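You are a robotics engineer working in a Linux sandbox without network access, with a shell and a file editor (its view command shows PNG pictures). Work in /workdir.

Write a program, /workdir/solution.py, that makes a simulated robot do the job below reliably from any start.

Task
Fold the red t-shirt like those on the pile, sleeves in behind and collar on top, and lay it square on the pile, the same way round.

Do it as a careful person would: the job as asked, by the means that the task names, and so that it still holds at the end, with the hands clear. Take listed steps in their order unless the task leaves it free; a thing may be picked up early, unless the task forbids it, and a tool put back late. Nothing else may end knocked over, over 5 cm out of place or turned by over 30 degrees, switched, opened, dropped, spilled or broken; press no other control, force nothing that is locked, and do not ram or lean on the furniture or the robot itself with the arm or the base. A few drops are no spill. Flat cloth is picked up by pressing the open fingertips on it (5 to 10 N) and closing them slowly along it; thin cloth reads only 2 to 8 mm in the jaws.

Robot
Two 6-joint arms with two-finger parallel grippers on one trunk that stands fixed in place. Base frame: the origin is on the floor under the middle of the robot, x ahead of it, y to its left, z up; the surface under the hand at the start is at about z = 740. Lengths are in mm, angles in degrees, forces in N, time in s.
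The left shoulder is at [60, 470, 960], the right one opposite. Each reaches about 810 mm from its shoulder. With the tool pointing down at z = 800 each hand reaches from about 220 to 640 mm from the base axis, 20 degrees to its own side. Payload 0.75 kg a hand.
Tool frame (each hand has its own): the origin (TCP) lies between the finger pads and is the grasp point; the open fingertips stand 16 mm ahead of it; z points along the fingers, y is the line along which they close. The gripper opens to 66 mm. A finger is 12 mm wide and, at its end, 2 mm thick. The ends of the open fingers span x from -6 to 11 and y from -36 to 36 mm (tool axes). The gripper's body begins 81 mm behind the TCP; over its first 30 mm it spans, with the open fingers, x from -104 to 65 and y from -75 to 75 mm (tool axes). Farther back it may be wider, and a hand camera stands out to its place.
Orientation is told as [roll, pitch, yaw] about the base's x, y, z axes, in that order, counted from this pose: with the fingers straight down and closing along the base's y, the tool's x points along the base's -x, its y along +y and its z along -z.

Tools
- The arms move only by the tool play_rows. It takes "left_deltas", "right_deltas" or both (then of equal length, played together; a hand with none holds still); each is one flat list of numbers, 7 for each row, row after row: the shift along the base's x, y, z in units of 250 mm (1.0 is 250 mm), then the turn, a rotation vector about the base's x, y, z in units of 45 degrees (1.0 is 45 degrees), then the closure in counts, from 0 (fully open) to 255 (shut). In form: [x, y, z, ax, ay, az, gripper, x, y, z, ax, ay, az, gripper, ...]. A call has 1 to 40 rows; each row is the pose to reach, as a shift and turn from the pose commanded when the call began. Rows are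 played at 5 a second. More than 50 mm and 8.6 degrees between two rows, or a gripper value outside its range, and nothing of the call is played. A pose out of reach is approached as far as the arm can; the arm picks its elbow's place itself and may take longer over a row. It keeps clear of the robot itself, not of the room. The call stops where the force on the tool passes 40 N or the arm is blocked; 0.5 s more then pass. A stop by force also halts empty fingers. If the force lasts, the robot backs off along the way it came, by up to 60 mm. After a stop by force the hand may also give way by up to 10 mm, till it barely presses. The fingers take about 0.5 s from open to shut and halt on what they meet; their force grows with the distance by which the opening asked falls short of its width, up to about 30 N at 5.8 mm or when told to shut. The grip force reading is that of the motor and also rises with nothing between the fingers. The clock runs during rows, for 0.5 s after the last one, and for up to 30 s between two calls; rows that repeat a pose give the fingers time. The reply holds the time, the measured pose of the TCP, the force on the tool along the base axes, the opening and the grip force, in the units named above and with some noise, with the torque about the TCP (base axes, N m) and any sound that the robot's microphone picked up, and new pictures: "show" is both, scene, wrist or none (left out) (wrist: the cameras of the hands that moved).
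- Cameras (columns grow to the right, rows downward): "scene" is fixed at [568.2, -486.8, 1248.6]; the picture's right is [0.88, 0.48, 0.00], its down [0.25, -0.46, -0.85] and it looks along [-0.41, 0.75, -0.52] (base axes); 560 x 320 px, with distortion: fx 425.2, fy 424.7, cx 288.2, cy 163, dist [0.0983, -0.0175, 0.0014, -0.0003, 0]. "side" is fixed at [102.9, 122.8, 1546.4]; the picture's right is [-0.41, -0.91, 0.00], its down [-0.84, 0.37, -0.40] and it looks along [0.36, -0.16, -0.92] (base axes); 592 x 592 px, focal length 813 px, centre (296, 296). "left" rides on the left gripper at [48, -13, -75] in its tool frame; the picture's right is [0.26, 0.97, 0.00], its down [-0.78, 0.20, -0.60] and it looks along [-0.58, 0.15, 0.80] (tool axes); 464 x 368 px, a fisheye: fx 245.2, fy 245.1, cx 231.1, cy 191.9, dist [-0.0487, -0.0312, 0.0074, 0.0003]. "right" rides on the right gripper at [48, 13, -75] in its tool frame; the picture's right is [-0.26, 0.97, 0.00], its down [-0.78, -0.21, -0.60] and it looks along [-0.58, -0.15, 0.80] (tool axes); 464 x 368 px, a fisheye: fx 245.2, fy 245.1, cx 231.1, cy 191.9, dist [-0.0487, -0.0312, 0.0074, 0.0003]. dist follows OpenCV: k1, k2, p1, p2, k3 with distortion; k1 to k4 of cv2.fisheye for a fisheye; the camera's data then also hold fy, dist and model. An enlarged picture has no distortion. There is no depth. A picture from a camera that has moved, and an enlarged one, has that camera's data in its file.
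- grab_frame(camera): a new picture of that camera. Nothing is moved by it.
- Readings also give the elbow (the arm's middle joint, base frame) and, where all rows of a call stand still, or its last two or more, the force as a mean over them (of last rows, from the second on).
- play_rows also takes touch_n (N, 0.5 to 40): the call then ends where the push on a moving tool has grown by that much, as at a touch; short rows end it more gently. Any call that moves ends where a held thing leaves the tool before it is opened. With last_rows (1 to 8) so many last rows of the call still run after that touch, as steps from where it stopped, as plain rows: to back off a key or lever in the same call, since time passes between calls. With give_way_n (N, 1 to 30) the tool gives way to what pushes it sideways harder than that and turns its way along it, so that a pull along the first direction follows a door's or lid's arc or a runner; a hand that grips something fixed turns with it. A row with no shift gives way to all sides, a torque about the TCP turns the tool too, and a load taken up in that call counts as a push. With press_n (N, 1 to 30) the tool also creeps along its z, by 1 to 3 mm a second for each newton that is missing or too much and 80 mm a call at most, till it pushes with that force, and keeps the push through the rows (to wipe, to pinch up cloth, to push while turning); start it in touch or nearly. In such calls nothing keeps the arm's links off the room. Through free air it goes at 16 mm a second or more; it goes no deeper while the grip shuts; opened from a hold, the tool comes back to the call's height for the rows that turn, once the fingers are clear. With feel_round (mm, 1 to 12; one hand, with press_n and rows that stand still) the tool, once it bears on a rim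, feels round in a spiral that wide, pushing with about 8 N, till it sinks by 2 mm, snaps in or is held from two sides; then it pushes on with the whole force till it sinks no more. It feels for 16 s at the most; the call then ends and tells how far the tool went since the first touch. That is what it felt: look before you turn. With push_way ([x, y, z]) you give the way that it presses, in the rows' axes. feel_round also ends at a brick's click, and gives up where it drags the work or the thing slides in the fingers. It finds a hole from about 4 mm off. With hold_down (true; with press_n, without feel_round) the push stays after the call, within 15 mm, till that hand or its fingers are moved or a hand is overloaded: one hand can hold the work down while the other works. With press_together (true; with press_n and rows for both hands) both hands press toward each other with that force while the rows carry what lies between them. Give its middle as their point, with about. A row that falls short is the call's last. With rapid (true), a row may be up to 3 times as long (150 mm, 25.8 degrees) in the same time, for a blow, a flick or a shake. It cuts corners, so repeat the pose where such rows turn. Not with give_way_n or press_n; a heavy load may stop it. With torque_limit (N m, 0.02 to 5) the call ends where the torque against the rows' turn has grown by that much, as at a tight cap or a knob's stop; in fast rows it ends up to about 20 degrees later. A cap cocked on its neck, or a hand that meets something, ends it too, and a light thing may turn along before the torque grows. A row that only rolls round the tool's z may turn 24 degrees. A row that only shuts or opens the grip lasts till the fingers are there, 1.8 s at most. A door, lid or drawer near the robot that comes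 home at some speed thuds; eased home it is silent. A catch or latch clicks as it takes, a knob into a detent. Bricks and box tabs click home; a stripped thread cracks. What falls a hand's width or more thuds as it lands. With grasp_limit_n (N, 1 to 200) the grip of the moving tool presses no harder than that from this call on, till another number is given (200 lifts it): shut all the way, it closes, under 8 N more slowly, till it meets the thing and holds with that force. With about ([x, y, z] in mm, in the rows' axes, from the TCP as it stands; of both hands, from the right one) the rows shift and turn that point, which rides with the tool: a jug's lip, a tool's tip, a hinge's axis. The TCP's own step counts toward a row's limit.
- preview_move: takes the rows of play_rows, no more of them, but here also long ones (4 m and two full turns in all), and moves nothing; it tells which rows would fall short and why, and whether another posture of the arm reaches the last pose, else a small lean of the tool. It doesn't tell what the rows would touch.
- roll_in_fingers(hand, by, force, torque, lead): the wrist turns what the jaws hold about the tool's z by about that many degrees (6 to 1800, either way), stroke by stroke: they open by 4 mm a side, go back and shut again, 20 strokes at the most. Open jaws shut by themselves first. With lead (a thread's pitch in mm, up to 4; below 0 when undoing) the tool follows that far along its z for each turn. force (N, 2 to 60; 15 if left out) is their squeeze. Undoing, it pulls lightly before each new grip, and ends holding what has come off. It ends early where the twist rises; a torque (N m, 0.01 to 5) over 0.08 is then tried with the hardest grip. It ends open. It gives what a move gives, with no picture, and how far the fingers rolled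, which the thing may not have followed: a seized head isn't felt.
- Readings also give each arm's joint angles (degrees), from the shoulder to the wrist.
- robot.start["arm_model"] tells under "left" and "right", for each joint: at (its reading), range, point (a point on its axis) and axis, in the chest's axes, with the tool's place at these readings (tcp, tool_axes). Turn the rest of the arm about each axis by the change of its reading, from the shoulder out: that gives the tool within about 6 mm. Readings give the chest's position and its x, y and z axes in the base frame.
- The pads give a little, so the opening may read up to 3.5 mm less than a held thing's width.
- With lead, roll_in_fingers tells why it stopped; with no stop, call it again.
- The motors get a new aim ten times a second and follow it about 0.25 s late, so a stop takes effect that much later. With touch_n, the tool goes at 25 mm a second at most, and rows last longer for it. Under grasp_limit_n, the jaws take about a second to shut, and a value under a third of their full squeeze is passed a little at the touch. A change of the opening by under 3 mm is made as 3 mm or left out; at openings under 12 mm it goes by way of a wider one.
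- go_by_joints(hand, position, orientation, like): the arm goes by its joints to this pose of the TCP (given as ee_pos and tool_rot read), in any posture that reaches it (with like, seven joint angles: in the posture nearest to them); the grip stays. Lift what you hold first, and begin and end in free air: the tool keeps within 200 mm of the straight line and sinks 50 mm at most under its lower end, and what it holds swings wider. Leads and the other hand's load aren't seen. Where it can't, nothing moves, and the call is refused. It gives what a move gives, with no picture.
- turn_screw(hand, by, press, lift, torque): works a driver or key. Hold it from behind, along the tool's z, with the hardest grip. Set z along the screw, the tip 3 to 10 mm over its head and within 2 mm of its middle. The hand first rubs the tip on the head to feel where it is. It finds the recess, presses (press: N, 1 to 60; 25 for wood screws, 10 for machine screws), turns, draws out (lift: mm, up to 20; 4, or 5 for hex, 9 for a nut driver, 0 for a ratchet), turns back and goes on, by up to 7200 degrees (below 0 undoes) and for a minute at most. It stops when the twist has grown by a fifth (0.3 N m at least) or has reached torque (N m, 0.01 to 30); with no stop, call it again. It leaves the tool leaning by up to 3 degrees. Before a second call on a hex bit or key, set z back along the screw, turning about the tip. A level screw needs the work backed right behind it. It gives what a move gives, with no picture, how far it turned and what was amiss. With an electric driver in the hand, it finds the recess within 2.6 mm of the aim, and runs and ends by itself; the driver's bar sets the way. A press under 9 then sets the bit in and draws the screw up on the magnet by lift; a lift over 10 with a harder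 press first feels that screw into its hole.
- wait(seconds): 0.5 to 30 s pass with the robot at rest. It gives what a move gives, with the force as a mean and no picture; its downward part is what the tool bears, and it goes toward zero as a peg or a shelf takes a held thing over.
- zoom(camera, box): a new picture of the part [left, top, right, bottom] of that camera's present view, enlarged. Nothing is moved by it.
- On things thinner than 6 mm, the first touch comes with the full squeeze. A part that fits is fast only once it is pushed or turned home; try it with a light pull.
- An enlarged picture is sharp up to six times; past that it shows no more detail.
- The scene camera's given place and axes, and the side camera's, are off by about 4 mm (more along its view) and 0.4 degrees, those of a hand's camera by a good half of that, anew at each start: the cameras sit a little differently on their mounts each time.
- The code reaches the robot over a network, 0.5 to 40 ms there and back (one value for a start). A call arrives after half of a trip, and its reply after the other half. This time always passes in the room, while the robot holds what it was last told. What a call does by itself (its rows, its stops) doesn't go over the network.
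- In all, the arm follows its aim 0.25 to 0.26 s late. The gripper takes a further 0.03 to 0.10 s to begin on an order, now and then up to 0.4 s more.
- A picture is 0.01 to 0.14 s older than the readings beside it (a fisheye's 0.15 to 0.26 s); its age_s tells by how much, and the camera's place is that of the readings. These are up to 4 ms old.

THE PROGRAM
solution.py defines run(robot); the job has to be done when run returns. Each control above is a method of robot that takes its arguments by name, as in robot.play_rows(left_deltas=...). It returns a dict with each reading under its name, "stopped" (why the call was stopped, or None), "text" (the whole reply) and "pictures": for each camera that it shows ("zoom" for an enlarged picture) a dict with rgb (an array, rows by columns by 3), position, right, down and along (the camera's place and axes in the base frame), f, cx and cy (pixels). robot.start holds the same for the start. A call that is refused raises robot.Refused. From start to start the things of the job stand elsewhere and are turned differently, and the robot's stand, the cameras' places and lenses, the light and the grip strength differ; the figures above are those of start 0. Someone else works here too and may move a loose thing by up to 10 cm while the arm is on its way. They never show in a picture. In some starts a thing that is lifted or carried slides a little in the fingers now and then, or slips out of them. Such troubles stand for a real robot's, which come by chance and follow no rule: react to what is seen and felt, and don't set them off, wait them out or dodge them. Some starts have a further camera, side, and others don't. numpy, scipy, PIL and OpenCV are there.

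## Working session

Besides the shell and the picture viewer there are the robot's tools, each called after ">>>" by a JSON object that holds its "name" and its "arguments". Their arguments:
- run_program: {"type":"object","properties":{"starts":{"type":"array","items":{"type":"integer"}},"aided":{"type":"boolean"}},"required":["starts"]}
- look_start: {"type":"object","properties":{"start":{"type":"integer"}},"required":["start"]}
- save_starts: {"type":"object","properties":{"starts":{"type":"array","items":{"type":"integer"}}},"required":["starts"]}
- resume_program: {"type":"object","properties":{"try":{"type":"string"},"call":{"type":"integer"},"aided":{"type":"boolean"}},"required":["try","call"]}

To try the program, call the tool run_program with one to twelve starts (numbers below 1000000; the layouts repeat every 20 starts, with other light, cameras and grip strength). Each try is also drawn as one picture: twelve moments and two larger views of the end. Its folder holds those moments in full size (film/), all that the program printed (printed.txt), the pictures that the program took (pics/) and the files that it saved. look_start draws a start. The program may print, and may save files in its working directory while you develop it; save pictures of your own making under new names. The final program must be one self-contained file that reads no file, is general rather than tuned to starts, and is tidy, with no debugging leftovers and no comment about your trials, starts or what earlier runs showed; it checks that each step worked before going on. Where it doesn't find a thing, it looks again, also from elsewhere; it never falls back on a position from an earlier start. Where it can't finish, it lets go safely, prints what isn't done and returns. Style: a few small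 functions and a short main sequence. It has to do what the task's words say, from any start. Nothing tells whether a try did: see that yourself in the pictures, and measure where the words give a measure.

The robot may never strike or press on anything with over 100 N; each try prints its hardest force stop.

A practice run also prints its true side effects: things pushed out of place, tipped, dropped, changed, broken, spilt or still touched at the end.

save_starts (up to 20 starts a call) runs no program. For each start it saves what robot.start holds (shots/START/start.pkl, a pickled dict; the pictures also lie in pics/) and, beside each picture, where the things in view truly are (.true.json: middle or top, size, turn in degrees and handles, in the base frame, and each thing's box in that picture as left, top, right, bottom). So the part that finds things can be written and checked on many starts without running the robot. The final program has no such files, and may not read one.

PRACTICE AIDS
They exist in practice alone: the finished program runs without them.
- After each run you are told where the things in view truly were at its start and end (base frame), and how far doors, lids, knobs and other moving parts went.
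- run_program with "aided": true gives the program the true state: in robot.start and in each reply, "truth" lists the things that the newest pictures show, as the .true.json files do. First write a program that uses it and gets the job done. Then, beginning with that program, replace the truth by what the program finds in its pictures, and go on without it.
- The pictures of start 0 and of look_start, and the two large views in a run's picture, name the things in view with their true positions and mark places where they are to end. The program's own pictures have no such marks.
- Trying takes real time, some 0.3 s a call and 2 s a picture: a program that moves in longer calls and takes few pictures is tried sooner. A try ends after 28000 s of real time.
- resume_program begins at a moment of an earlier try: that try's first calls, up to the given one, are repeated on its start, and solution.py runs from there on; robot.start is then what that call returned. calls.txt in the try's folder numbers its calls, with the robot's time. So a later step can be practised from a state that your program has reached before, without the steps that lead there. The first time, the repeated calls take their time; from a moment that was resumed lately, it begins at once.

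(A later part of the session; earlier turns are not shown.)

```bash
cd /workdir; ls runs | tail -30; ls runs/025_start11014 runs/025_start11014/pics; cat runs/025_start11014/calls.txt; cat runs/025_start11014/printed.txt
```

```text
023_start4
023_start5
023_start6
023_start7
023_start8
023_start9
024_start212
024_start213
024_start214
024_start215
024_start216
024_start217
024_start218
024_start219
024_start220
024_start221
024_start222
024_start223
025_start10013
025_start1004
025_start11014
025_start12017
025_start2005
025_start3006
025_start4007
025_start5008
025_start6009
025_start7010
025_start8011
025_start9012
runs/025_start11014:
calls.txt
film
film.png
pics
printed.txt
solution.py

runs/025_start11014/pics:
000_left.json
000_left.png
000_right.json
000_right.png
000_scene.json
000_scene.png
000_side.json
000_side.png
002_left.json
002_left.png
003_right.json
003_right.png
004_scene.json
004_scene.png
005_side.json
005_side.png
1 1.4 s play_rows
2 1.4 s grab_frame
3 1.4 s grab_frame
4 1.4 s grab_frame
5 1.5 s grab_frame
The shirt is not folded and not on the pile: row 1 steps farther than a row can; nothing moved.
```

```bash
cd /workdir; cat dev/final.py | sed -n 1,430p
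```

```text
"""Folds the T-shirt that lies face down on the table and lays it on the pile.

Both sides go onto the back and the shoulders onto the hem. The packet is then turned, towed by
a corner up onto the pile and nudged square. Lengths are in mm, angles in degrees, forces in N.
"""
import re
from contextlib import suppress
from dataclasses import dataclass

import cv2
import numpy as np
from scipy.optimize import least_squares
from scipy.spatial.transform import Rotation as Rot

HANDS = ('left', 'right')
SIDE = {'left': 1, 'right': -1}
OTHER = {'left': 'right', 'right': 'left'}
UP = np.array([0.0, 0.0, 1.0])
KEEP = np.nan                              # in a waypoint: as it is

TABLE, PILE_HEIGHT = 741.0, 59.0
STAND_X, STAND_Z = 180.0, 832.0            # upper front edge of the robot's own stand
FINGERS_DOWN = Rot.from_matrix(np.diag([-1.0, 1.0, -1.0]))
TIP, WRIST, FOREARM = 16.0, 216.0, 292.0   # TCP to fingertips, fingertips to wrist, wrist to elbow
REACH = 582.0                              # shoulder to wrist, at the most
ELBOW_OUT, ELBOW_UP = 299.0, 60.0          # shoulder to elbow, at its lowest
EMPTY = 0.6                                # fingers that read less hold nothing

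# Half the outline of a T-shirt, hem to neck: (along from the hem, across from the middle).
HALF_SHIRT = np.array([(0, 166), (265, 166), (247, 205), (343, 260), (407, 143), (444, 50), (436, 29), (433, 0)], float)
# The same for a folded one, from its middle, and its length and width.
HALF_FOLDED = np.array([(-114.5, 84), (92, 94.5), (114.5, 48), (106, 28), (103, 0)])
FOLDED = np.array([229.0, 189.0])
SQUARE = np.array([(-1, -1), (1, -1), (1, 1), (-1, 1)])
SIDE_CREASE, CROSS_CREASE = 81.0, 216.0    # where it is folded: from its middle line, from its hem
TRAILING = 158.0                           # a towed packet swings about a point this far behind the hand
GYRATION = 78.0                            # radius at which a packet's friction resists turning
TOLERANCE = 25.0                           # of a neat packet's size and edges


class Trouble(Exception):
    """A step did not work."""


# ---------------------------------------------------------------- geometry

def vec(*values):
    return np.array(values, float)


def norm(v):
    return np.linalg.norm(v, axis=-1)


def unit(v):
    return v / (norm(v) + 1e-9)


def at(xy, height=0.0):
    return vec(xy[0], xy[1], TABLE + height)


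def heading(v):
    return np.degrees(np.arctan2(v[1], v[0]))


def wrapped(angle):
    return (angle + 180) % 360 - 180


def turned(v, angle):
    c, s = np.cos(np.radians(angle)), np.sin(np.radians(angle))
    return np.asarray(v, float) @ np.array([[c, s], [-s, c]])


def mirrored(v, way):
    return v - 2 * way * (v @ way)


def place(pose, points):
    """Points of a thing's own frame in the base frame; pose is (x, y, degrees)."""
    return turned(points, pose[2]) + pose[:2]


def joined(right, left):
    """A counter-clockwise outline from its two halves."""
    return np.r_[right * (1, -1), left[-2::-1]]


def rim(polygon, counts=None, spacing=12.0):
    """Points along a counter-clockwise polygon, their outward normals and their number per side."""
    sides = np.roll(polygon, -1, 0) - polygon
    if counts is None:
        counts = np.maximum(np.round(norm(sides) / spacing).astype(int) - 1, 0)
    side = np.repeat(np.arange(len(polygon)), counts)
    share = np.concatenate([np.arange(1, n + 1) / (n + 1) for n in counts])
    normals = sides[:, ::-1] * (1, -1) / norm(sides)[:, None]
    return polygon[side] + sides[side] * share[:, None], normals[side], counts


# ---------------------------------------------------------------- arms

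def shoulder(hand):
    return vec(60, 470 * SIDE[hand], 960)


def swing(hand, tip):
    """How the arm is swung about its upright axis to be at this place."""
    return Rot.from_euler('z', heading(tip - shoulder(hand)), degrees=True)


def fingers(rot):
    return (rot * FINGERS_DOWN).apply([0, 0, 1])


def leaning(lean):
    """The turn that tips the wrist along `lean`, by as many degrees as that is long."""
    return Rot.from_rotvec(np.radians(lean) @ np.array([[0, 1, 0], [-1, 0, 0]]))


def to(tip=(KEEP,) * 3, yaw=KEEP, lean=(KEEP,) * 2, gap=KEEP, rows=1):
    """A waypoint of a hand's fingertips, reached in `rows` rows or more."""
    return np.r_[tip, yaw, lean, gap, rows]


def row_length(start, end):
    """The step between two postures, as a share of what one row may take."""
    return max(norm(end[0] - start[0]) / 45, np.degrees((end[1] * start[1].inv()).magnitude()) / 8.3)


class Arms:
    """Both arms, driven by waypoints. A hand's aim is (fingertips x, y, z, yaw, lean x, y, gap)."""

    def __init__(self, robot):
        self.robot = robot
        self.reading = robot.start
        self.fixed_cameras = [c for c in robot.start['pictures'] if c not in HANDS]
        self.skew = {h: Rot.identity() for h in HANDS}     # true turn of a tool against its reading
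        self.sent, self.aim = {}, {}
        for h in HANDS:
            self.take_stock(h, self.gap(h))

    def rot(self, hand):
        return Rot.from_euler('xyz', self.reading[hand + '_tool_rot'], degrees=True)

    def tip(self, hand):
        return vec(*self.reading[hand + '_ee_pos']) + TIP * fingers(self.rot(hand))

    def gap(self, hand):
        return self.reading[hand + '_finger_gap']

    def push(self, hand):
        return self.reading[hand + '_wrist_force'][2]

    def lag(self, hand):
        return self.tip(hand) - self.aim[hand][:3]

    def skew_at(self, hand, tip):
        return swing(hand, tip) * self.skew[hand] * swing(hand, tip).inv()

    def take_stock(self, hand, gap):
        """Takes the measured pose for the commanded one."""
        tip, rot = self.sent[hand] = self.tip(hand), self.rot(hand)
        rot = self.skew_at(hand, tip) * rot
        wrist = -fingers(rot)
        lean = unit(wrist[:2]) * np.degrees(np.arccos(min(wrist[2], 1)))
        self.aim[hand] = np.r_[tip, np.degrees((leaning(lean).inv() * rot).as_rotvec()[2]), lean, gap]

    def reaching(self, hand, tip, lean, way):
        """`lean`, with as much added along `way` as the arm needs to get the fingertips to tip."""
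        leans = lean + np.arange(0, 45, 0.25)[:, None] * way
        x, y, up = (tip - shoulder(hand) - WRIST * fingers(self.skew_at(hand, tip).inv() * leaning(leans))).T
        out = np.maximum(np.hypot(x, y), 400)
        from_elbow = np.hypot(out - ELBOW_OUT, np.minimum(up - ELBOW_UP, 0))
        beyond = np.maximum(np.hypot(out, up) - REACH, from_elbow - FOREARM)
        return leans[np.argmin(np.maximum(beyond, 0))]

    def stretch(self, hand, xy):
        """By how many degrees the tool has to lean to touch the table at xy."""
        return norm(self.reaching(hand, at(xy), np.zeros(2), unit(shoulder(hand)[:2] - xy)))

    def posture(self, hand, aim):
        """Fingertips and turn of the tool for an aim, leaning clear of the stand and into reach."""
        tip, yaw, lean = vec(max(aim[0], STAND_X + 20), *aim[1:3]), aim[3], aim[4:6].copy()
        crowding = STAND_X + 86 - tip[0] - max(tip[2] - TABLE - 25, 0) / 2
        lean[0] = max(lean[0], 0.42 * crowding)
        lean = self.reaching(hand, tip, lean, unit((shoulder(hand) - tip)[:2]))
        return tip, self.skew_at(hand, tip).inv() * leaning(lean) * Rot.from_euler('z', yaw, degrees=True)

    def rows(self, paths):
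        """For each hand, the aims of rows that are short enough and lead through its waypoints."""
        aims = {h: [self.aim[h]] for h in paths}
        for waypoints in zip(*paths.values()):
            goals = {h: np.where(np.isnan(w[:7]), aims[h][-1], w[:7]) for h, w in zip(paths, waypoints)}
            starts = {h: self.sent[h] if len(aims[h]) == 1 else self.posture(h, aims[h][-1]) for h in paths}
            count = int(np.ceil(max(w[7] for w in waypoints)))
            while True:
                steps = {h: np.linspace(aims[h][-1], goals[h], count + 1)[1:] for h in paths}
                postures = [[starts[h]] + [self.posture(h, aim) for aim in steps[h]] for h in paths]
                longest = max(max(map(row_length, way, way[1:])) for way in postures)
                if longest < 1 or count > 60:
                    break
                count = max(count + 1, int(count * longest))
            for h in paths:
                aims[h] += list(steps[h])
        return {h: aims[h][1:] for h in paths}

    def deltas(self, hand, aims):
        tip0, rot0 = self.sent[hand]
        flat = []
        for aim in aims:
            tip, rot = self.posture(hand, aim)
            flat += ((tip - tip0 - TIP * (fingers(rot) - fingers(rot0))) / 250).tolist()
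            flat += (np.degrees((rot * rot0.inv()).as_rotvec()) / 45).tolist()
            flat.append(int(round(255 * (1 - np.clip(aim[6], 0, 66) / 66))))
        return flat

    def play(self, aims):
        """One call. Gives the number of rows that are done with."""
        self.reading = self.robot.play_rows(**{h + '_deltas': self.deltas(h, aims[h]) for h in aims})
        stop, text = self.reading['stopped'], self.reading['text']
        cut = re.search(r'(?:stopped in|as far as the arm can:) row (\d+)', text)
        played = int(cut[1]) if cut else max(map(len, aims.values()))
        for h in aims:
            self.aim[h] = aims[h][:played][-1]
            self.sent[h] = self.posture(h, self.aim[h])
            if stop or cut:
                self.take_stock(h, self.aim[h][6])
        if stop and 'left the tool' not in text:
            raise Trouble(f'an arm was stopped ({stop})')
        return played - bool(stop and cut)

    def move(self, paths, holding=()):
        """Plays the hands' waypoints together; those in `holding` must keep their cloth."""
        for _ in range(8):
            rows = self.rows(paths)
            done = self.play({h: rows[h][:40] for h in rows})
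            if holding and (self.reading['stopped'] or min(map(self.gap, holding)) < EMPTY):
                raise Trouble('the cloth slipped from the fingers')
            paths = {h: [np.r_[aim, 1] for aim in rows[h][done:]] for h in rows}
            if not any(paths.values()):
                return
        raise Trouble('an arm could not follow its way')

    def picture(self, camera):
        pic = dict(self.robot.grab_frame(camera=camera)['pictures'][camera])
        if camera in HANDS:
            pic.update(hand=camera, tip=self.tip(camera))
            pic = moved_camera(pic, np.r_[0, 0, 0, self.skew_at(camera, pic['tip']).as_rotvec()])
        pic['map'] = cloth_map(pic['rgb'])
        return pic

    def learn_skew(self, pic, true_pic):
        """Takes a tool's true turn from a picture of its camera that has been set right."""
        hand, frame = pic['hand'], swing(pic['hand'], pic['tip'])
        change = Rot.from_matrix(camera_axes(true_pic).T @ camera_axes(pic))
        self.skew[hand] = frame.inv() * change * frame * self.skew[hand]


# ---------------------------------------------------------------- seeing

def cloth_map(rgb):
    """Per pixel: +1 on red cloth, -1 on the bare top, 0 on what is dark, such as the robot."""
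    rgb = cv2.GaussianBlur(rgb.astype(np.float32), (0, 0), 0.7) + 4
    red = np.log(rgb) @ np.float32([1, -1.5, 0.5])
    lit = rgb[..., 0] > 0.42 * np.percentile(rgb[..., 0], 85)
    low, high = np.percentile(red[lit], [3, 97])
    for _ in range(6):
        split = low + np.clip((high - low) / 2, 0.13, 0.24)
        above = red[lit] > split
        low, high = np.median(red[lit][~above]), np.median(red[lit][above]) if above.any() else high
    return (np.clip((red - split) / (0.6 * (split - low)), -1, 1) * lit).astype(np.float32)


def camera_axes(pic):
    return np.array([pic['right'], pic['down'], pic['along']], float)


def moved_camera(pic, change):
    """The picture with its camera shifted by change[:3] and turned by change[3:]."""
    turn = Rot.from_rotvec(change[3:]).as_matrix()
    pivot = np.asarray(pic.get('tip', pic['position']), float)
    return {**pic, 'position': pivot + turn @ (pic['position'] - pivot) + change[:3],
            **{axis: turn @ pic[axis] for axis in ('right', 'down', 'along')}}


def pixels(pic, points):
    """Columns and rows of these points; outside the picture if out of view or behind the stand."""
    x, y, z = np.moveaxis((points - pic['position']) @ camera_axes(pic).T, -1, 0)
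    off_axis = np.hypot(x, y) + 1e-9
    angle = np.arctan2(off_axis, z)
    if pic.get('model') == 'fisheye':
        scale = angle * np.polyval([*pic['dist'][3::-1], 1], angle ** 2) / off_axis
        x, y, seen = x * scale, y * scale, angle < 1.05
    else:
        k1, k2, p1, p2, k3 = pic.get('dist', np.zeros(5))
        x, y, seen = x / np.maximum(z, 1), y / np.maximum(z, 1), angle < 0.85
        r2 = x * x + y * y
        scale = np.polyval([k3, k2, k1, 1], r2)
        x, y = (x * scale + 2 * p1 * x * y + p2 * (r2 + 2 * x * x),
                y * scale + 2 * p2 * x * y + p1 * (r2 + 2 * y * y))
    eye_x, _, eye_z = pic['position']
    over_stand = points[..., 0] + (eye_x - points[..., 0]) * (STAND_Z - points[..., 2]) / (eye_z - points[..., 2])
    seen &= (over_stand > STAND_X + 4) | (eye_x > STAND_X)
    u, v = pic['f'] * x + pic['cx'] - 0.5, pic.get('fy', pic['f']) * y + pic['cy'] - 0.5
    return np.where(seen, u, -9).astype(np.float32), v.astype(np.float32)


def cloth_at(pic, xy, z):
    """The cloth map at a 2-D array of places at height z; 0 where the camera doesn't see."""
    points = np.dstack([xy, np.broadcast_to(z, xy.shape[:2])])
    return cv2.remap(pic['map'], *pixels(pic, points), cv2.INTER_LINEAR)


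def edge_offsets(pic, points, normals, z, span):
    """How far out along each normal the nearest edge of cloth lies; nan where none is seen."""
    steps = np.arange(-span - 8, span + 8.5)
    value = cloth_at(pic, points[:, None] + normals[:, None] * steps[:, None], z)
    mean = cv2.blur(value, (7, 1))
    here, beyond = value[:, 8:-8], value[:, 9:-7]
    edge = (mean[:, 3:-13] > 0.6) & (mean[:, 13:-3] < -0.6) & (here >= 0) & (beyond < 0)
    nearest = np.argmin(np.where(edge, abs(steps[8:-8]), np.inf), axis=1)
    offsets = steps[8:-8] + here / np.maximum(here - beyond, 1e-6)
    return np.where(edge.any(1), offsets[np.arange(len(points)), nearest], np.nan)


def edge_rays(pic, points, normals, z, span):
    """Near which of the points an edge is seen, and the rays to it in the camera's own axes."""
    offsets = edge_offsets(pic, points, normals, z, span)
    seen = np.isfinite(offsets)
    hits = np.c_[(points + normals * offsets[:, None])[seen], np.full(seen.sum(), z)]
    return seen, (hits - pic['position']) @ camera_axes(pic).T


def fit(outline, guess, spread, pics, z, spans=(40, 16, 8)):
    """Fits outline(parameters) to the edges in the pictures, with each camera free to sit a
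    little off. Gives the parameters, the pictures set right and the share of the rim seen."""
    n, counts = len(guess), rim(outline(guess))[2]
    prior = np.r_[guess, np.zeros(6 * len(pics))]
    scale = np.r_[spread, np.repeat([(4, 0.04) if 'hand' in pic else (3, 0.006) for pic in pics], 3)]

    def unpack(free):
        values = prior + free * scale
        return values[:n], [moved_camera(pic, change) for pic, change in zip(pics, values[n:].reshape(-1, 6))]

    def misses(free, sightings, noise):
        values, views = unpack(free)
        points, normals, _ = rim(outline(values), counts)
        out = [free]
        for view, (seen, rays) in zip(views, sightings):
            rays, eye = rays @ camera_axes(view), view['position']
            hits = eye[:2] + rays[:, :2] * (z - eye[2]) / rays[:, 2:]
            miss = np.sum((hits - points[seen]) * normals[seen], axis=1) / noise
            out.append(0.5 * miss / (1 + miss ** 2) ** 0.25)
        return np.concatenate(out)

    free = np.zeros(len(prior))
    for span in spans:
        values, views = unpack(free)
        points, normals, _ = rim(outline(values), counts)
        sightings = [edge_rays(view, points, normals, z, span) for view in views]
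        free = least_squares(misses, free, args=(sightings, span / 8), max_nfev=15).x
    return (*unpack(free), np.any([seen for seen, _ in sightings], axis=0).mean())


def rough_pose(shape, pics, z, box, angles):
    """The pose in box (x0, x1, y0, y1) at which the polygon `shape` best covers red cloth."""
    cell, half = 6.0, 55
    xs, ys = (np.arange(lo - half * cell, hi + half * cell, cell) for lo, hi in (box[:2], box[2:]))
    grid = np.dstack(np.meshgrid(xs, ys))
    top = np.clip(sum(cloth_at(pic, grid, z) for pic in pics), -1, 1)
    middle = (shape.min(0) + shape.max(0)) / 2
    best = (-np.inf, None)
    for angle in angles:
        inside = np.zeros((2 * half + 1,) * 2, np.float32)
        cv2.fillPoly(inside, [np.int32(np.round(turned(shape - middle, angle) / cell + half))], 1)
        scores = cv2.matchTemplate(top, 2 * inside - cv2.dilate(inside, np.ones((11, 11))), cv2.TM_CCORR)
        _, score, _, (i, j) = cv2.minMaxLoc(scores)
        if score > best[0]:
            best = (score, vec(*(grid[j + half, i + half] - turned(middle, angle)), angle))
    return best[1]


def near_shift(pic, polygon, point, z):
    """How far the outline lies, around this point of it, from where it is thought to be; None if unseen."""
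    points, normals, _ = rim(polygon, spacing=4)
    near = norm(points - point) < 70
    points, normals, change = points[near], normals[near], np.zeros(3)
    lever = points - point
    effect = np.c_[normals, np.sum(turned(lever, 90) * normals, axis=1) / 100]
    for span in (25, 10):
        expected = effect @ change
        offsets = expected + edge_offsets(pic, points + normals * expected[:, None], normals, z, span)
        seen = np.isfinite(offsets)
        if seen.sum() < 5:
            return None
        weight = 1 / (1 + (norm(lever[seen]) / 25) ** 2)
        change = least_squares(lambda c: np.r_[(effect[seen] @ c - offsets[seen]) * weight, c / 15],
                               change, loss='soft_l1').x
    return change[:2]


# ---------------------------------------------------------------- the things

def folded_corner(across):
    """Where a side's crease meets the shoulder, which the fold draws down a little."""
    return vec(np.interp(across, HALF_SHIRT[5:2:-1, 1], HALF_SHIRT[5:2:-1, 0]) - 9, across)


class Shirt:
    """The pose of the shirt's hem and, for each folded side, its half width at hem and shoulder."""

    def __init__(self, pose, sides):
        self.pose, self.sides, self.z = pose, sides, TABLE + 1 + 1.5 * len(sides)

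    @staticmethod
    def shape(sides):
        halves = {h: HALF_SHIRT for h in HANDS}
        for h, (hem, top) in sides.items():
            halves[h] = np.array([(0, hem), folded_corner(top), *HALF_SHIRT[5:]])
        return joined(halves['right'], halves['left'])

    def outline(self):
        return place(self.pose, self.shape(self.sides))

    def corner(self, hand):
        return folded_corner(self.sides[hand][1]) * (1, SIDE[hand])

    def locate(self, pics, anywhere=False):
        """Updates pose and shape. Gives the pictures set right and the share of the rim seen."""
```

```bash
cd /workdir; cat dev/final.py | sed -n 430,860p
```

```text
        """Updates pose and shape. Gives the pictures set right and the share of the rim seen."""
        def sides(values):
            return dict(zip(self.sides, values[3:].reshape(-1, 2)))

        angles = self.pose[2] + np.arange(-30, 31, 5) * (2 if anywhere else 1)
        pose = rough_pose(self.shape(self.sides), pics, self.z, (280, 620, -220, 220), angles)
        values, views, seen = fit(lambda v: place(v, self.shape(sides(v))),
                                  np.concatenate([pose, *self.sides.values()]),
                                  np.r_[25, 25, 5, [20, 20] * len(self.sides)], pics, self.z)
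        self.pose, self.sides = values[:3], sides(values)
        return views, seen


class Packet:
    """A folded shirt: the pose of its middle, heading for the collar, and its length, width and taper."""

    def __init__(self, pose, height):
        self.pose, self.size, self.z = pose, vec(*FOLDED, 0), TABLE + height

    @staticmethod
    def shape(size):
        half = HALF_FOLDED * size[:2] / FOLDED
        half[0, 1] += size[2]
        return joined(half, half)

    def outline(self):
        return place(self.pose, self.shape(self.size))

    def locate(self, pics, anywhere=False):
        """Updates pose and size. Gives the pictures set right and the share of the rim seen."""
        (x, y, angle), (far, turn) = self.pose, (190, 45) if anywhere else (70, 25)
        pose = rough_pose(self.shape(self.size), pics, self.z, (x - far, x + far, y - far, y + far),
                          angle + np.arange(-turn, turn + 1, 5))
        views, seen = self.refine(pose, pics)
        quarters = self.quarter_turns(views) if anywhere else 0
        return self.refine(self.pose + (0, 0, 90 * quarters), pics) if quarters else (views, seen)

    def refine(self, pose, pics):
        values, views, seen = fit(lambda v: place(v, self.shape(v[3:])), np.r_[pose, FOLDED, 0],
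                                  vec(25, 25, 5, 15, 15, 8), pics, self.z, (24, 12, 8))
        self.pose, self.size = values[:3], values[3:]
        return views, seen

    def quarter_turns(self, pics):
        """A packet is nearly square, but its print lies away from the collar: how far the pose is off."""
        grid = np.dstack(np.meshgrid(*[np.arange(-81, 82, 3.0)] * 2))
        ring = (norm(grid) > 50) & (norm(grid) < 82)
        printed = sum(cloth_at(pic, place(self.pose, grid), self.z) < 0 for pic in pics) * ring
        middle = np.tensordot(printed, grid) / (printed.sum() + 40)
        return round(heading(-middle) / 90) if norm(middle) > 20 else 0


def survey(arms, thing, anywhere=False):
    """Finds the thing on the table, from a second place if need be, in the shape it should have."""
    pics = []
    for (x, y, z), gap, enough in (((300, 200, 1010), 66, 0.88), ((380, 220, 1000), 0, 0.75)):
        arms.move({h: [to((x, y * SIDE[h], z), 0, (0, 0), gap), to(rows=2)] for h in HANDS})
        pics = pics[:2] + [arms.picture(camera) for camera in (*HANDS, *arms.fixed_cameras)]
        views, seen = thing.locate(pics, anywhere)
        if seen > enough:
            break
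    else:
        raise Trouble('the shirt does not lie as it should')
    if isinstance(thing, Shirt):
        for pic, view in zip(pics[:2], views):
            arms.learn_skew(pic, view)
    return thing


def look_down(arms, xy, height=260, yaw=0, lean=22):
    arms.move({'right': [to(at(xy + vec(3 * lean, 0), height), yaw, (lean, 0), 66), to(rows=2)]})
    return arms.picture('right')


def find_pile(arms):
    """Looks for the pile from place after place beside the shirt, then measures it from close by."""
    for spot in (vec(355, -420), vec(280, -380), vec(450, -500)):
        pile = Packet(vec(*spot, 0), PILE_HEIGHT - 11)
        pics = [look_down(arms, spot)]
        if pile.locate(pics, anywhere=True)[1] > 0.4 and pile.pose[1] < -230:
            pics += [look_down(arms, place(pile.pose, near), height, pile.pose[2], 0)
                     for near, height in (((-60, -60), 110), ((0, 0), 180))]
            if pile.locate(pics)[1] > 0.7:
                return pile
    raise Trouble('the pile is not found')


def top_of(arms, pile):
    """Finds the new shirt on the pile."""
    top, pics = Packet(pile.pose, PILE_HEIGHT + 16), [look_down(arms, pile.pose[:2])]
    for near, height in (((0, 0), 200), ((-30, -30), 260)):
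        pics.append(look_down(arms, place(pile.pose, near), height, pile.pose[2], 0))
        if top.locate(pics)[1] > 0.5:
            return top
    raise Trouble('it is not seen on the pile')


# ---------------------------------------------------------------- handling cloth

@dataclass
class Grip:
    """How a hand pinches a rim. Places and angles are the cloth's own."""
    edge: np.ndarray
    inward: np.ndarray
    yaw: float
    gap: float = 38          # opening of the fingers
    bite: float = 24         # how far inside the rim the inner finger lands
    tilt: float = 4          # lean that sets the outer finger lower
    stay: float = 0          # 0: the fingers close on their middle, 1: on the inner one
    thickness: float = 1     # what a good hold reads at least

    def held(self):
        return self.edge + self.inward * self.bite


@dataclass
class Flight:
    """How a hand lays what it holds over a crease."""
    arc: float               # height, as a share of the distance to the crease
    landing: float           # height at which it lets go
    beyond: float            # how far past the mirror image of the held point it lands
    roundness: float = 1.5   # 1: a peak, 2: an arch
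    twist: float = 1         # share of the rim's turn that the hand follows
    lean: tuple = (0, 0)     # of the tool as it lands
    wide: float = 0          # how far it pulls outward

    def waypoint(self, start, end, radius, yaw, twist, share):
        """The waypoint at this share of the way, from a start in the air to a place on the table."""
        height = radius * self.arc * (1 - abs(2 * share - 1) ** self.roundness)
        tip = start + (at(end, self.landing) - start) * share + UP * height
        return to(tip, yaw + self.twist * twist * share, vec(*self.lean) * share)


def bear_down(arms, hands, force=6):
    """Lowers those of the hands that don't yet press with this force."""
    for _ in range(3):
        light = [h for h in hands if arms.push(h) < force]
        if light:
            arms.move({h: [to(arms.aim[h][:3] - UP * min(force + 3 - arms.push(h), 8), rows=2)] for h in light})


def slide(arms, thing, pose, spots, level=-3, taut=2):
    """Presses shut fingertips down to level on the spots (hand: place on the thing, yaw),
    draws the thing over the table to pose and sees that it got there."""
    middle = np.mean([spot for spot, _ in spots.values()], axis=0)
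    start, turn = place(thing.pose, middle), pose[2] - thing.pose[2]
    stroke = place(pose, middle) - start
    stroke += 9 * unit(stroke)             # the arms and the cloth give this much

    def waypoint(hand, share, height, rows=1):
        spot, yaw = spots[hand]
        spot = spot - middle + unit(spot - middle) * taut * min(1, 6 * share)
        tip = at(start + stroke * share + turned(spot, thing.pose[2] + turn * share), level + height)
        return to(tip, yaw + turn * share, (0, 0), 0, rows)

    shares = np.linspace(0, 1, int(max(norm(stroke) / 16, abs(turn) / 5, 3)) + 1)[1:]
    arms.move({h: [waypoint(h, 0, 110), waypoint(h, 0, 23, 3), waypoint(h, 0, 0, 3), to(),
                   *(waypoint(h, share, 0) for share in shares), to(), waypoint(h, 1, 110, 3)] for h in spots})
    thing.pose = pose
    miss = survey(arms, thing).pose - pose
    if norm(miss[:2]) > 55 or abs(miss[2]) > 15:
        raise Trouble('the shirt did not follow the fingers')
    return thing


def approach(arms, thing, grip, hand):
    """Where the open fingertips touch down, how the tool leans there and how it shifts as it closes."""
    inward, (half, lift) = turned(grip.inward, thing.pose[2]), turned((grip.gap / 2, 0), grip.tilt)
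    tip = at(place(thing.pose, grip.held()) - inward * half, lift)
    along = turned(inward, 90)
    along *= np.sign(along @ (shoulder(hand) - tip)[:2])
    lean = arms.reaching(hand, tip - np.r_[along * 6, 12], -inward * grip.tilt, along)
    return tip, lean, np.r_[inward * half * grip.stay, -0.8 * lift]


def pinch_once(arms, thing, grips, hover):
    """Looks closely at each rim, presses on it and closes. Gives how far it lay from where thought."""
    tip, lean, shut, shifts = {}, {}, {}, {}
    for h, grip in grips.items():
        tip[h], lean[h], shut[h] = approach(arms, thing, grip, h)
    arms.move({h: [to(tip[h] + UP * hover, grip.yaw + thing.pose[2], lean[h], grip.gap),
                   to(tip[h] + UP * (thing.z - TABLE + 35), rows=2), to(rows=2)] for h, grip in grips.items()})
    for h, grip in grips.items():
        shifts[h] = near_shift(arms.picture(h), thing.outline(), place(thing.pose, grip.edge), thing.z)
        if shifts[h] is None:
            raise Trouble('the rim is not where it was seen')
        tip[h][:2] += shifts[h]
    for heights in ((32, 16), (5, -6)):
        lags = {h: np.minimum(arms.lag(h), (np.inf, np.inf, 0)) for h in grips}
        arms.move({h: [to(tip[h] - lags[h] + UP * height, rows=2) for height in heights] for h in grips})
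    bear_down(arms, grips)
    arms.move({h: [to(arms.aim[h][:3] + shut[h], gap=0, rows=5), to()] for h in grips})
    arms.move({h: [to(at(tip[h] + shut[h], 10), rows=2)] for h in grips})
    return shifts


def pinch(arms, thing, grips):
    """Pinches till each hand holds its rim, with a deeper bite after a miss."""
    shifts, todo = {}, grips
    for hover, tilt, last in ((110, -3, False), (60, 6, False), (60, 0, True)):
        shifts.update(pinch_once(arms, thing, todo, hover))
        todo = {h: grip for h, grip in todo.items() if arms.gap(h) < (1 if last else grip.thickness)}
        if not todo:
            return shifts
        for h, grip in todo.items():
            if arms.gap(h) > EMPTY:
                let_go(arms, {h: -25 * turned(grip.inward, thing.pose[2])}, 40)
            grip.gap, grip.bite, grip.tilt = min(grip.gap + 6, 66), grip.bite + 4, grip.tilt + tilt
    raise Trouble('the cloth could not be pinched')


def let_go(arms, sweeps, rise=100):
    """Opens, sweeps the pinched rim flat and rises."""
    tips = {h: arms.aim[h][:3] + np.r_[sweep, 8] for h, sweep in sweeps.items()}
    arms.move({h: [to(gap=min(arms.gap(h) + 20, 66)), to(tip, rows=3), to(tip + UP * rise, lean=(0, 0), rows=3)]
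               for h, tip in tips.items()})


def onto_hem(arms, shirt, paths):
    """Flies the first part of the paths, looks where the hem now lies and gives the rest, bent toward it."""
    flown = round(0.6 * len(paths['left']))
    arms.move({h: paths[h][:flown] for h in HANDS}, holding=HANDS)
    corners = {h: place(shirt.pose, (0, SIDE[h] * shirt.sides[h][0])) for h in HANDS}
    shifts = [near_shift(arms.picture(h), shirt.outline(), corners[h], shirt.z) for h in HANDS]
    aside = [shift[1] for shift in shifts if shift is not None]
    if not aside:
        raise Trouble('the hem is not where it was seen')
    bend = np.zeros_like(paths['left'][flown:])
    bend[:, 1] = np.linspace(0.4, 1, len(bend)) * (np.mean(aside) - 4)     # towing will shear it back by as much
    return {h: paths[h][flown:] + bend for h in HANDS}


def fold(arms, shirt, grips, flights, crease, pose, steps=14, carry=14, guide=None):
    """Pinches two places of the rim, draws the shirt to pose and lays them over the crease, which
    is given as a point and the way across it. A `guide` mends the aim in flight."""
    shifts = pinch(arms, shirt, grips)
    way = turned(crease[1], pose[2])
    pull, over, sweeps = {}, {}, {}
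    for h, grip in grips.items():
        flight, inward = flights[h], turned(grip.inward, pose[2])
        radius = (crease[0] - grip.held()) @ crease[1]
        held = place(pose, grip.held() + (0, flight.wide * SIDE[h]))
        start, end = at(held + shifts[h], carry), held + way * (2 * radius + flight.beyond)
        end += (shifts[h] - shifts[OTHER[h]]) / 4 if guide else shifts[h]
        yaw, twist = grip.yaw + pose[2], 2 * wrapped(heading(way) - heading(inward))
        pull[h] = [to(start, yaw, (0, 0), rows=max(norm(at(start) - arms.aim[h][:3]) / 20, 2))]
        over[h] = np.array([flight.waypoint(start, end, radius, yaw, twist, (i + 1) / steps) for i in range(steps)])
        sweeps[h] = -24 * mirrored(inward, way)
    arms.move(pull, holding=HANDS)
    shirt.pose = pose
    try:
        arms.move(guide(arms, shirt, over) if guide else over, holding=HANDS)
    except Trouble:
        arms.move(pull)
        raise
    let_go(arms, sweeps)


def trail(start, end, held, count=50):
    """Plans how to tow a packet by its point `held`, so that it trails from pose start to pose end.
    It swings round on the table, so as to go up the pile as straight as the arm's reach allows.
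    Gives the fingertips' places and the packet's headings."""
    share = (np.arange(count) + 0.5) / count
    corner, drop = place(end, FOLDED / 2), place(end, held - (13, 5))

    def follow(plan):
        length, steer = plan[0] * 100, np.interp(share, np.linspace(0, 1, len(plan) - 1), plan[1:])
        turns = np.sin(steer) * length / count / TRAILING
        ways = np.radians(start[2] + heading(held)) + np.cumsum(turns) - turns / 2 + steer
        path = place(start, held) + np.cumsum(np.c_[np.cos(ways), np.sin(ways)], axis=0) * length / count
        return path, start[2] + np.degrees(np.cumsum(turns)), np.degrees(steer), length * (share[-1] - share)

    def flaws(plan):
        path, angles, steer, to_go = follow(plan)
        swing_aloft = 5 - 0.1 * (np.interp(-270, -to_go, angles) - end[2])
        overreach = np.maximum(norm(path - shoulder('right')[:2]) - 715, 0)
        sharpness = steer / np.interp(to_go, (220, 400), (17, 62))
        before, aside = turned(path - corner, -end[2] - heading(FOLDED)).T
        corner_cut = np.minimum(aside, 0) * np.exp(-(before / 50) ** 2)
        return np.r_[path[-1] - drop, 2 * (angles[-1] + swing_aloft - end[2]), overreach / 3,
                     3 * np.diff(plan[1:]), plan[0] / 2, sharpness ** 3, corner_cut / 20]

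    guesses = [np.r_[length, np.linspace(first, -0.8, 6), -0.4, -0.2, -0.2] for length, first in ((6, 0), (9, 0.8))]
    path, angles, _, to_go = follow(min((least_squares(flaws, g) for g in guesses), key=lambda plan: plan.cost).x)
    over = to_go[np.argmin(norm(path - corner))]
    heights = np.interp(to_go, (0, over / 2, over + 20, over + 140), (*(PILE_HEIGHT + vec(14, 68, 44)), 14))
    return [at(xy, height) for xy, height in zip(path, heights)], angles


def best_spot(packet, pose):
    """The place from which one fingertip draws the packet most nearly to pose."""
    shift, turn = turned(pose[:2] - packet.pose[:2], -packet.pose[2]), np.radians(pose[2] - packet.pose[2])
    spots = rim(SQUARE * (45, 55) + (10, 0))[0]
    strokes, radii = shift + turn * turned(spots, 90), np.hypot(norm(spots), GYRATION)
    spins = np.sum(turned(spots, 90) * strokes, axis=1) / radii ** 2
    leading = np.sum(spots * strokes, axis=1) / norm(strokes)
    return spots[np.argmin(abs(spins - turn) * radii - leading / 15)]


def nudge(arms, top, pose):
    """Presses one fingertip on the shirt on the pile and draws it, however much the arm gives, to pose."""
    spot = best_spot(top, pose)
    start = place(top.pose, spot)
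    stroke = place(pose, spot) - start
    arms.move({'right': [to(at(start, PILE_HEIGHT + 110), pose[2], (0, 0), 0), to(at(start, PILE_HEIGHT + 35), rows=3),
                         to(at(start, PILE_HEIGHT + 6), rows=3), to()]})
    bear_down(arms, ['right'])
    end = arms.tip('right')[:2] + unit(stroke) * min(norm(stroke) + 7, 28)
    for _ in range(3):
        to_go = end - arms.tip('right')[:2]
        if to_go @ unit(stroke) > 3:
            arms.move({'right': [to(arms.aim['right'][:3] + np.r_[to_go, 0], rows=3), to()]})
    here = arms.tip('right')
    arms.move({'right': [to(here, rows=2), to(here + UP * 100, rows=3)]})


# ---------------------------------------------------------------- the steps

def fold_side(arms, shirt, hand):
    """Slides that hand's side of the shirt into reach of both and folds it, with its sleeve, onto the back."""
    s, other = SIDE[hand], OTHER[hand]
    if shirt.sides:
        slide(arms, shirt, vec(229, -112 * s, 0), {other: (vec(320, -10), 0), hand: (vec(70, -8), 0)})
    else:
        slide(arms, shirt, vec(228, -100 * s, 0), {other: (vec(325, -170 * s), 0), hand: (vec(70, -75 * s), 0)})
    armpit_end, shoulder_end = HALF_SHIRT[2:4] * (1, s)
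    cuff = shoulder_end - armpit_end
    grips = {hand: Grip(armpit_end + 0.84 * cuff, turned(unit(cuff), -90 * s), heading(cuff)),
             other: Grip(vec(26, s * HALF_SHIRT[0, 1]), vec(0, -s), 0)}
    flights = {hand: Flight(arc=0.65, landing=19 + 5 * len(shirt.sides), beyond=-4, twist=1.15),
               other: Flight(arc=0.8, landing=16, beyond=4, lean=(0, -25 * s))}
    fold(arms, shirt, grips, flights, (vec(0, s * SIDE_CREASE), vec(0, -s)), vec(199, 0, 0))
    return survey(arms, Shirt(shirt.pose, {**shirt.sides, hand: vec(SIDE_CREASE, SIDE_CREASE)}))


def fold_collar(arms, shirt):
    """Lays the shoulders onto the hem, along the strip's own middle line."""
    if max(arms.stretch(h, place(shirt.pose, shirt.corner(h))) for h in HANDS) > 36:
        slide(arms, shirt, vec(188, -12, 0), {'left': (vec(70, 0), 0), 'right': (vec(330, 0), 0)})
    hem_offset, top_offset = (shirt.sides['left'] - shirt.sides['right']) / 2
    axis = unit(vec(420, top_offset - hem_offset))
    pose = vec(*place(shirt.pose, axis * (245 - shirt.pose[0])), shirt.pose[2])
    grips, flights = {}, {}
    for h, s in SIDE.items():
        slant = 40 * s - shirt.pose[2]
        grips[h] = Grip(shirt.corner(h), turned((-1, 0), slant), 90 * s + slant,
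                        gap=52, bite=38, stay=0.4, thickness=2.2)
        flights[h] = Flight(arc=0.9, landing=32, beyond=31, roundness=2, twist=0.6, lean=(0, 15 * s), wide=4)
    crease = vec(0, hem_offset) + CROSS_CREASE * axis, -axis
    fold(arms, shirt, grips, flights, crease, pose, steps=22, carry=18, guide=onto_hem)
    return survey(arms, Packet(vec(*place(pose, (100, hem_offset)), pose[2] + 180), 12))


def turn_round(arms, packet):
    """Turns the packet across, pressing on opposite corners, so that a crease corner faces the right arm."""
    pose = vec(470, -30, 87)
    halfway = (packet.pose[2] + pose[2]) / 2
    corner = min(SQUARE * (FOLDED / 2 - (42, 32)) - (6, 0), key=lambda c: abs(wrapped(heading(c) + halfway - 85)))
    yaw = wrapped(heading(corner) + packet.pose[2] - 90)
    return slide(arms, packet, pose, {'left': (corner, yaw), 'right': (-corner - (12, 0), yaw)}, level=-1, taut=3)


def stack(arms, packet):
    """Takes the packet by a corner of its crease and tows it up onto the pile. Gives the pile."""
    pile = find_pile(arms)
    grip = Grip(packet.shape(packet.size)[0], unit(vec(1, 1)), -45, gap=58, bite=44, tilt=10, stay=0.3, thickness=4)
    pinch(arms, packet, {'right': grip})
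    way = [to(tip, grip.yaw + angle, (0, 0)) for tip, angle in zip(*trail(packet.pose, pile.pose, grip.held()))]
    try:
        arms.move({'right': way}, holding=['right'])
    except Trouble:
        angle = arms.aim['right'][3] - grip.yaw
        packet.pose = vec(*(arms.tip('right')[:2] - turned(grip.held(), angle)), angle)
        raise
    let_go(arms, {'right': -32 * turned(grip.inward, pile.pose[2])})
    return pile


def square_up(arms, pile):
    """Nudges the new shirt till it lies square on the pile, whose top the tow has drawn back a little."""
    goal = vec(*place(pile.pose, (-3, -2)), pile.pose[2])
    for nudges_left in (3, 2, 1, 0):
        top = top_of(arms, pile)
        off = norm(top.outline() - place(goal, top.shape(top.size))).max()
        if off < 10 or not nudges_left:
            break
        nudge(arms, top, goal)
    if off > TOLERANCE:
        raise Trouble('it does not lie square on the pile')


def stand_clear(arms):
    """Lets go where the hands are and raises them."""
    arms.move({h: [to(gap=max(arms.aim[h][6], 24), rows=2), to((KEEP, KEEP, max(arms.aim[h][2], 920)), rows=4)]
               for h in HANDS})


def insist(step, arms, thing, *details):
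    """Does a step. After a mishap it lets go and, if the thing still has its former shape, begins anew."""
    for _ in range(2):
        try:
            return step(arms, thing, *details)
        except Trouble as trouble:
            print(f'{step.__name__}: {trouble}; trying again.')
            stand_clear(arms)
            survey(arms, thing, anywhere=True)
    return step(arms, thing, *details)


def run(robot):
    arms, undone = Arms(robot), 'The shirt is not folded and not on the pile'
    try:
        shirt = survey(arms, Shirt(vec(0, 0, 0), {}), anywhere=True)
        shirt = insist(fold_side, arms, shirt, 'right')
        shirt = insist(fold_side, arms, shirt, 'left')
        packet = insist(fold_collar, arms, shirt)
        undone = 'The shirt is folded but not stacked as it should be'
        packet = insist(turn_round, arms, packet)
        pile = insist(stack, arms, packet)
        square_up(arms, pile)
        if max(abs(packet.size[:2] - FOLDED)) > TOLERANCE:
            raise Trouble('its size is not that of the others')
        print('The shirt is folded and lies on the pile.')
    except (Trouble, robot.Refused) as trouble:
        print(f'{undone}: {trouble}.')
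        with suppress(Trouble, robot.Refused):
            stand_clear(arms)
```

>>> {"name": "save_starts", "arguments": {"starts": [11014]}}

```text
shots/11014: start.pkl, pics/000_scene.true.json, pics/000_right.true.json, pics/000_left.true.json, pics/000_side.true.json
```

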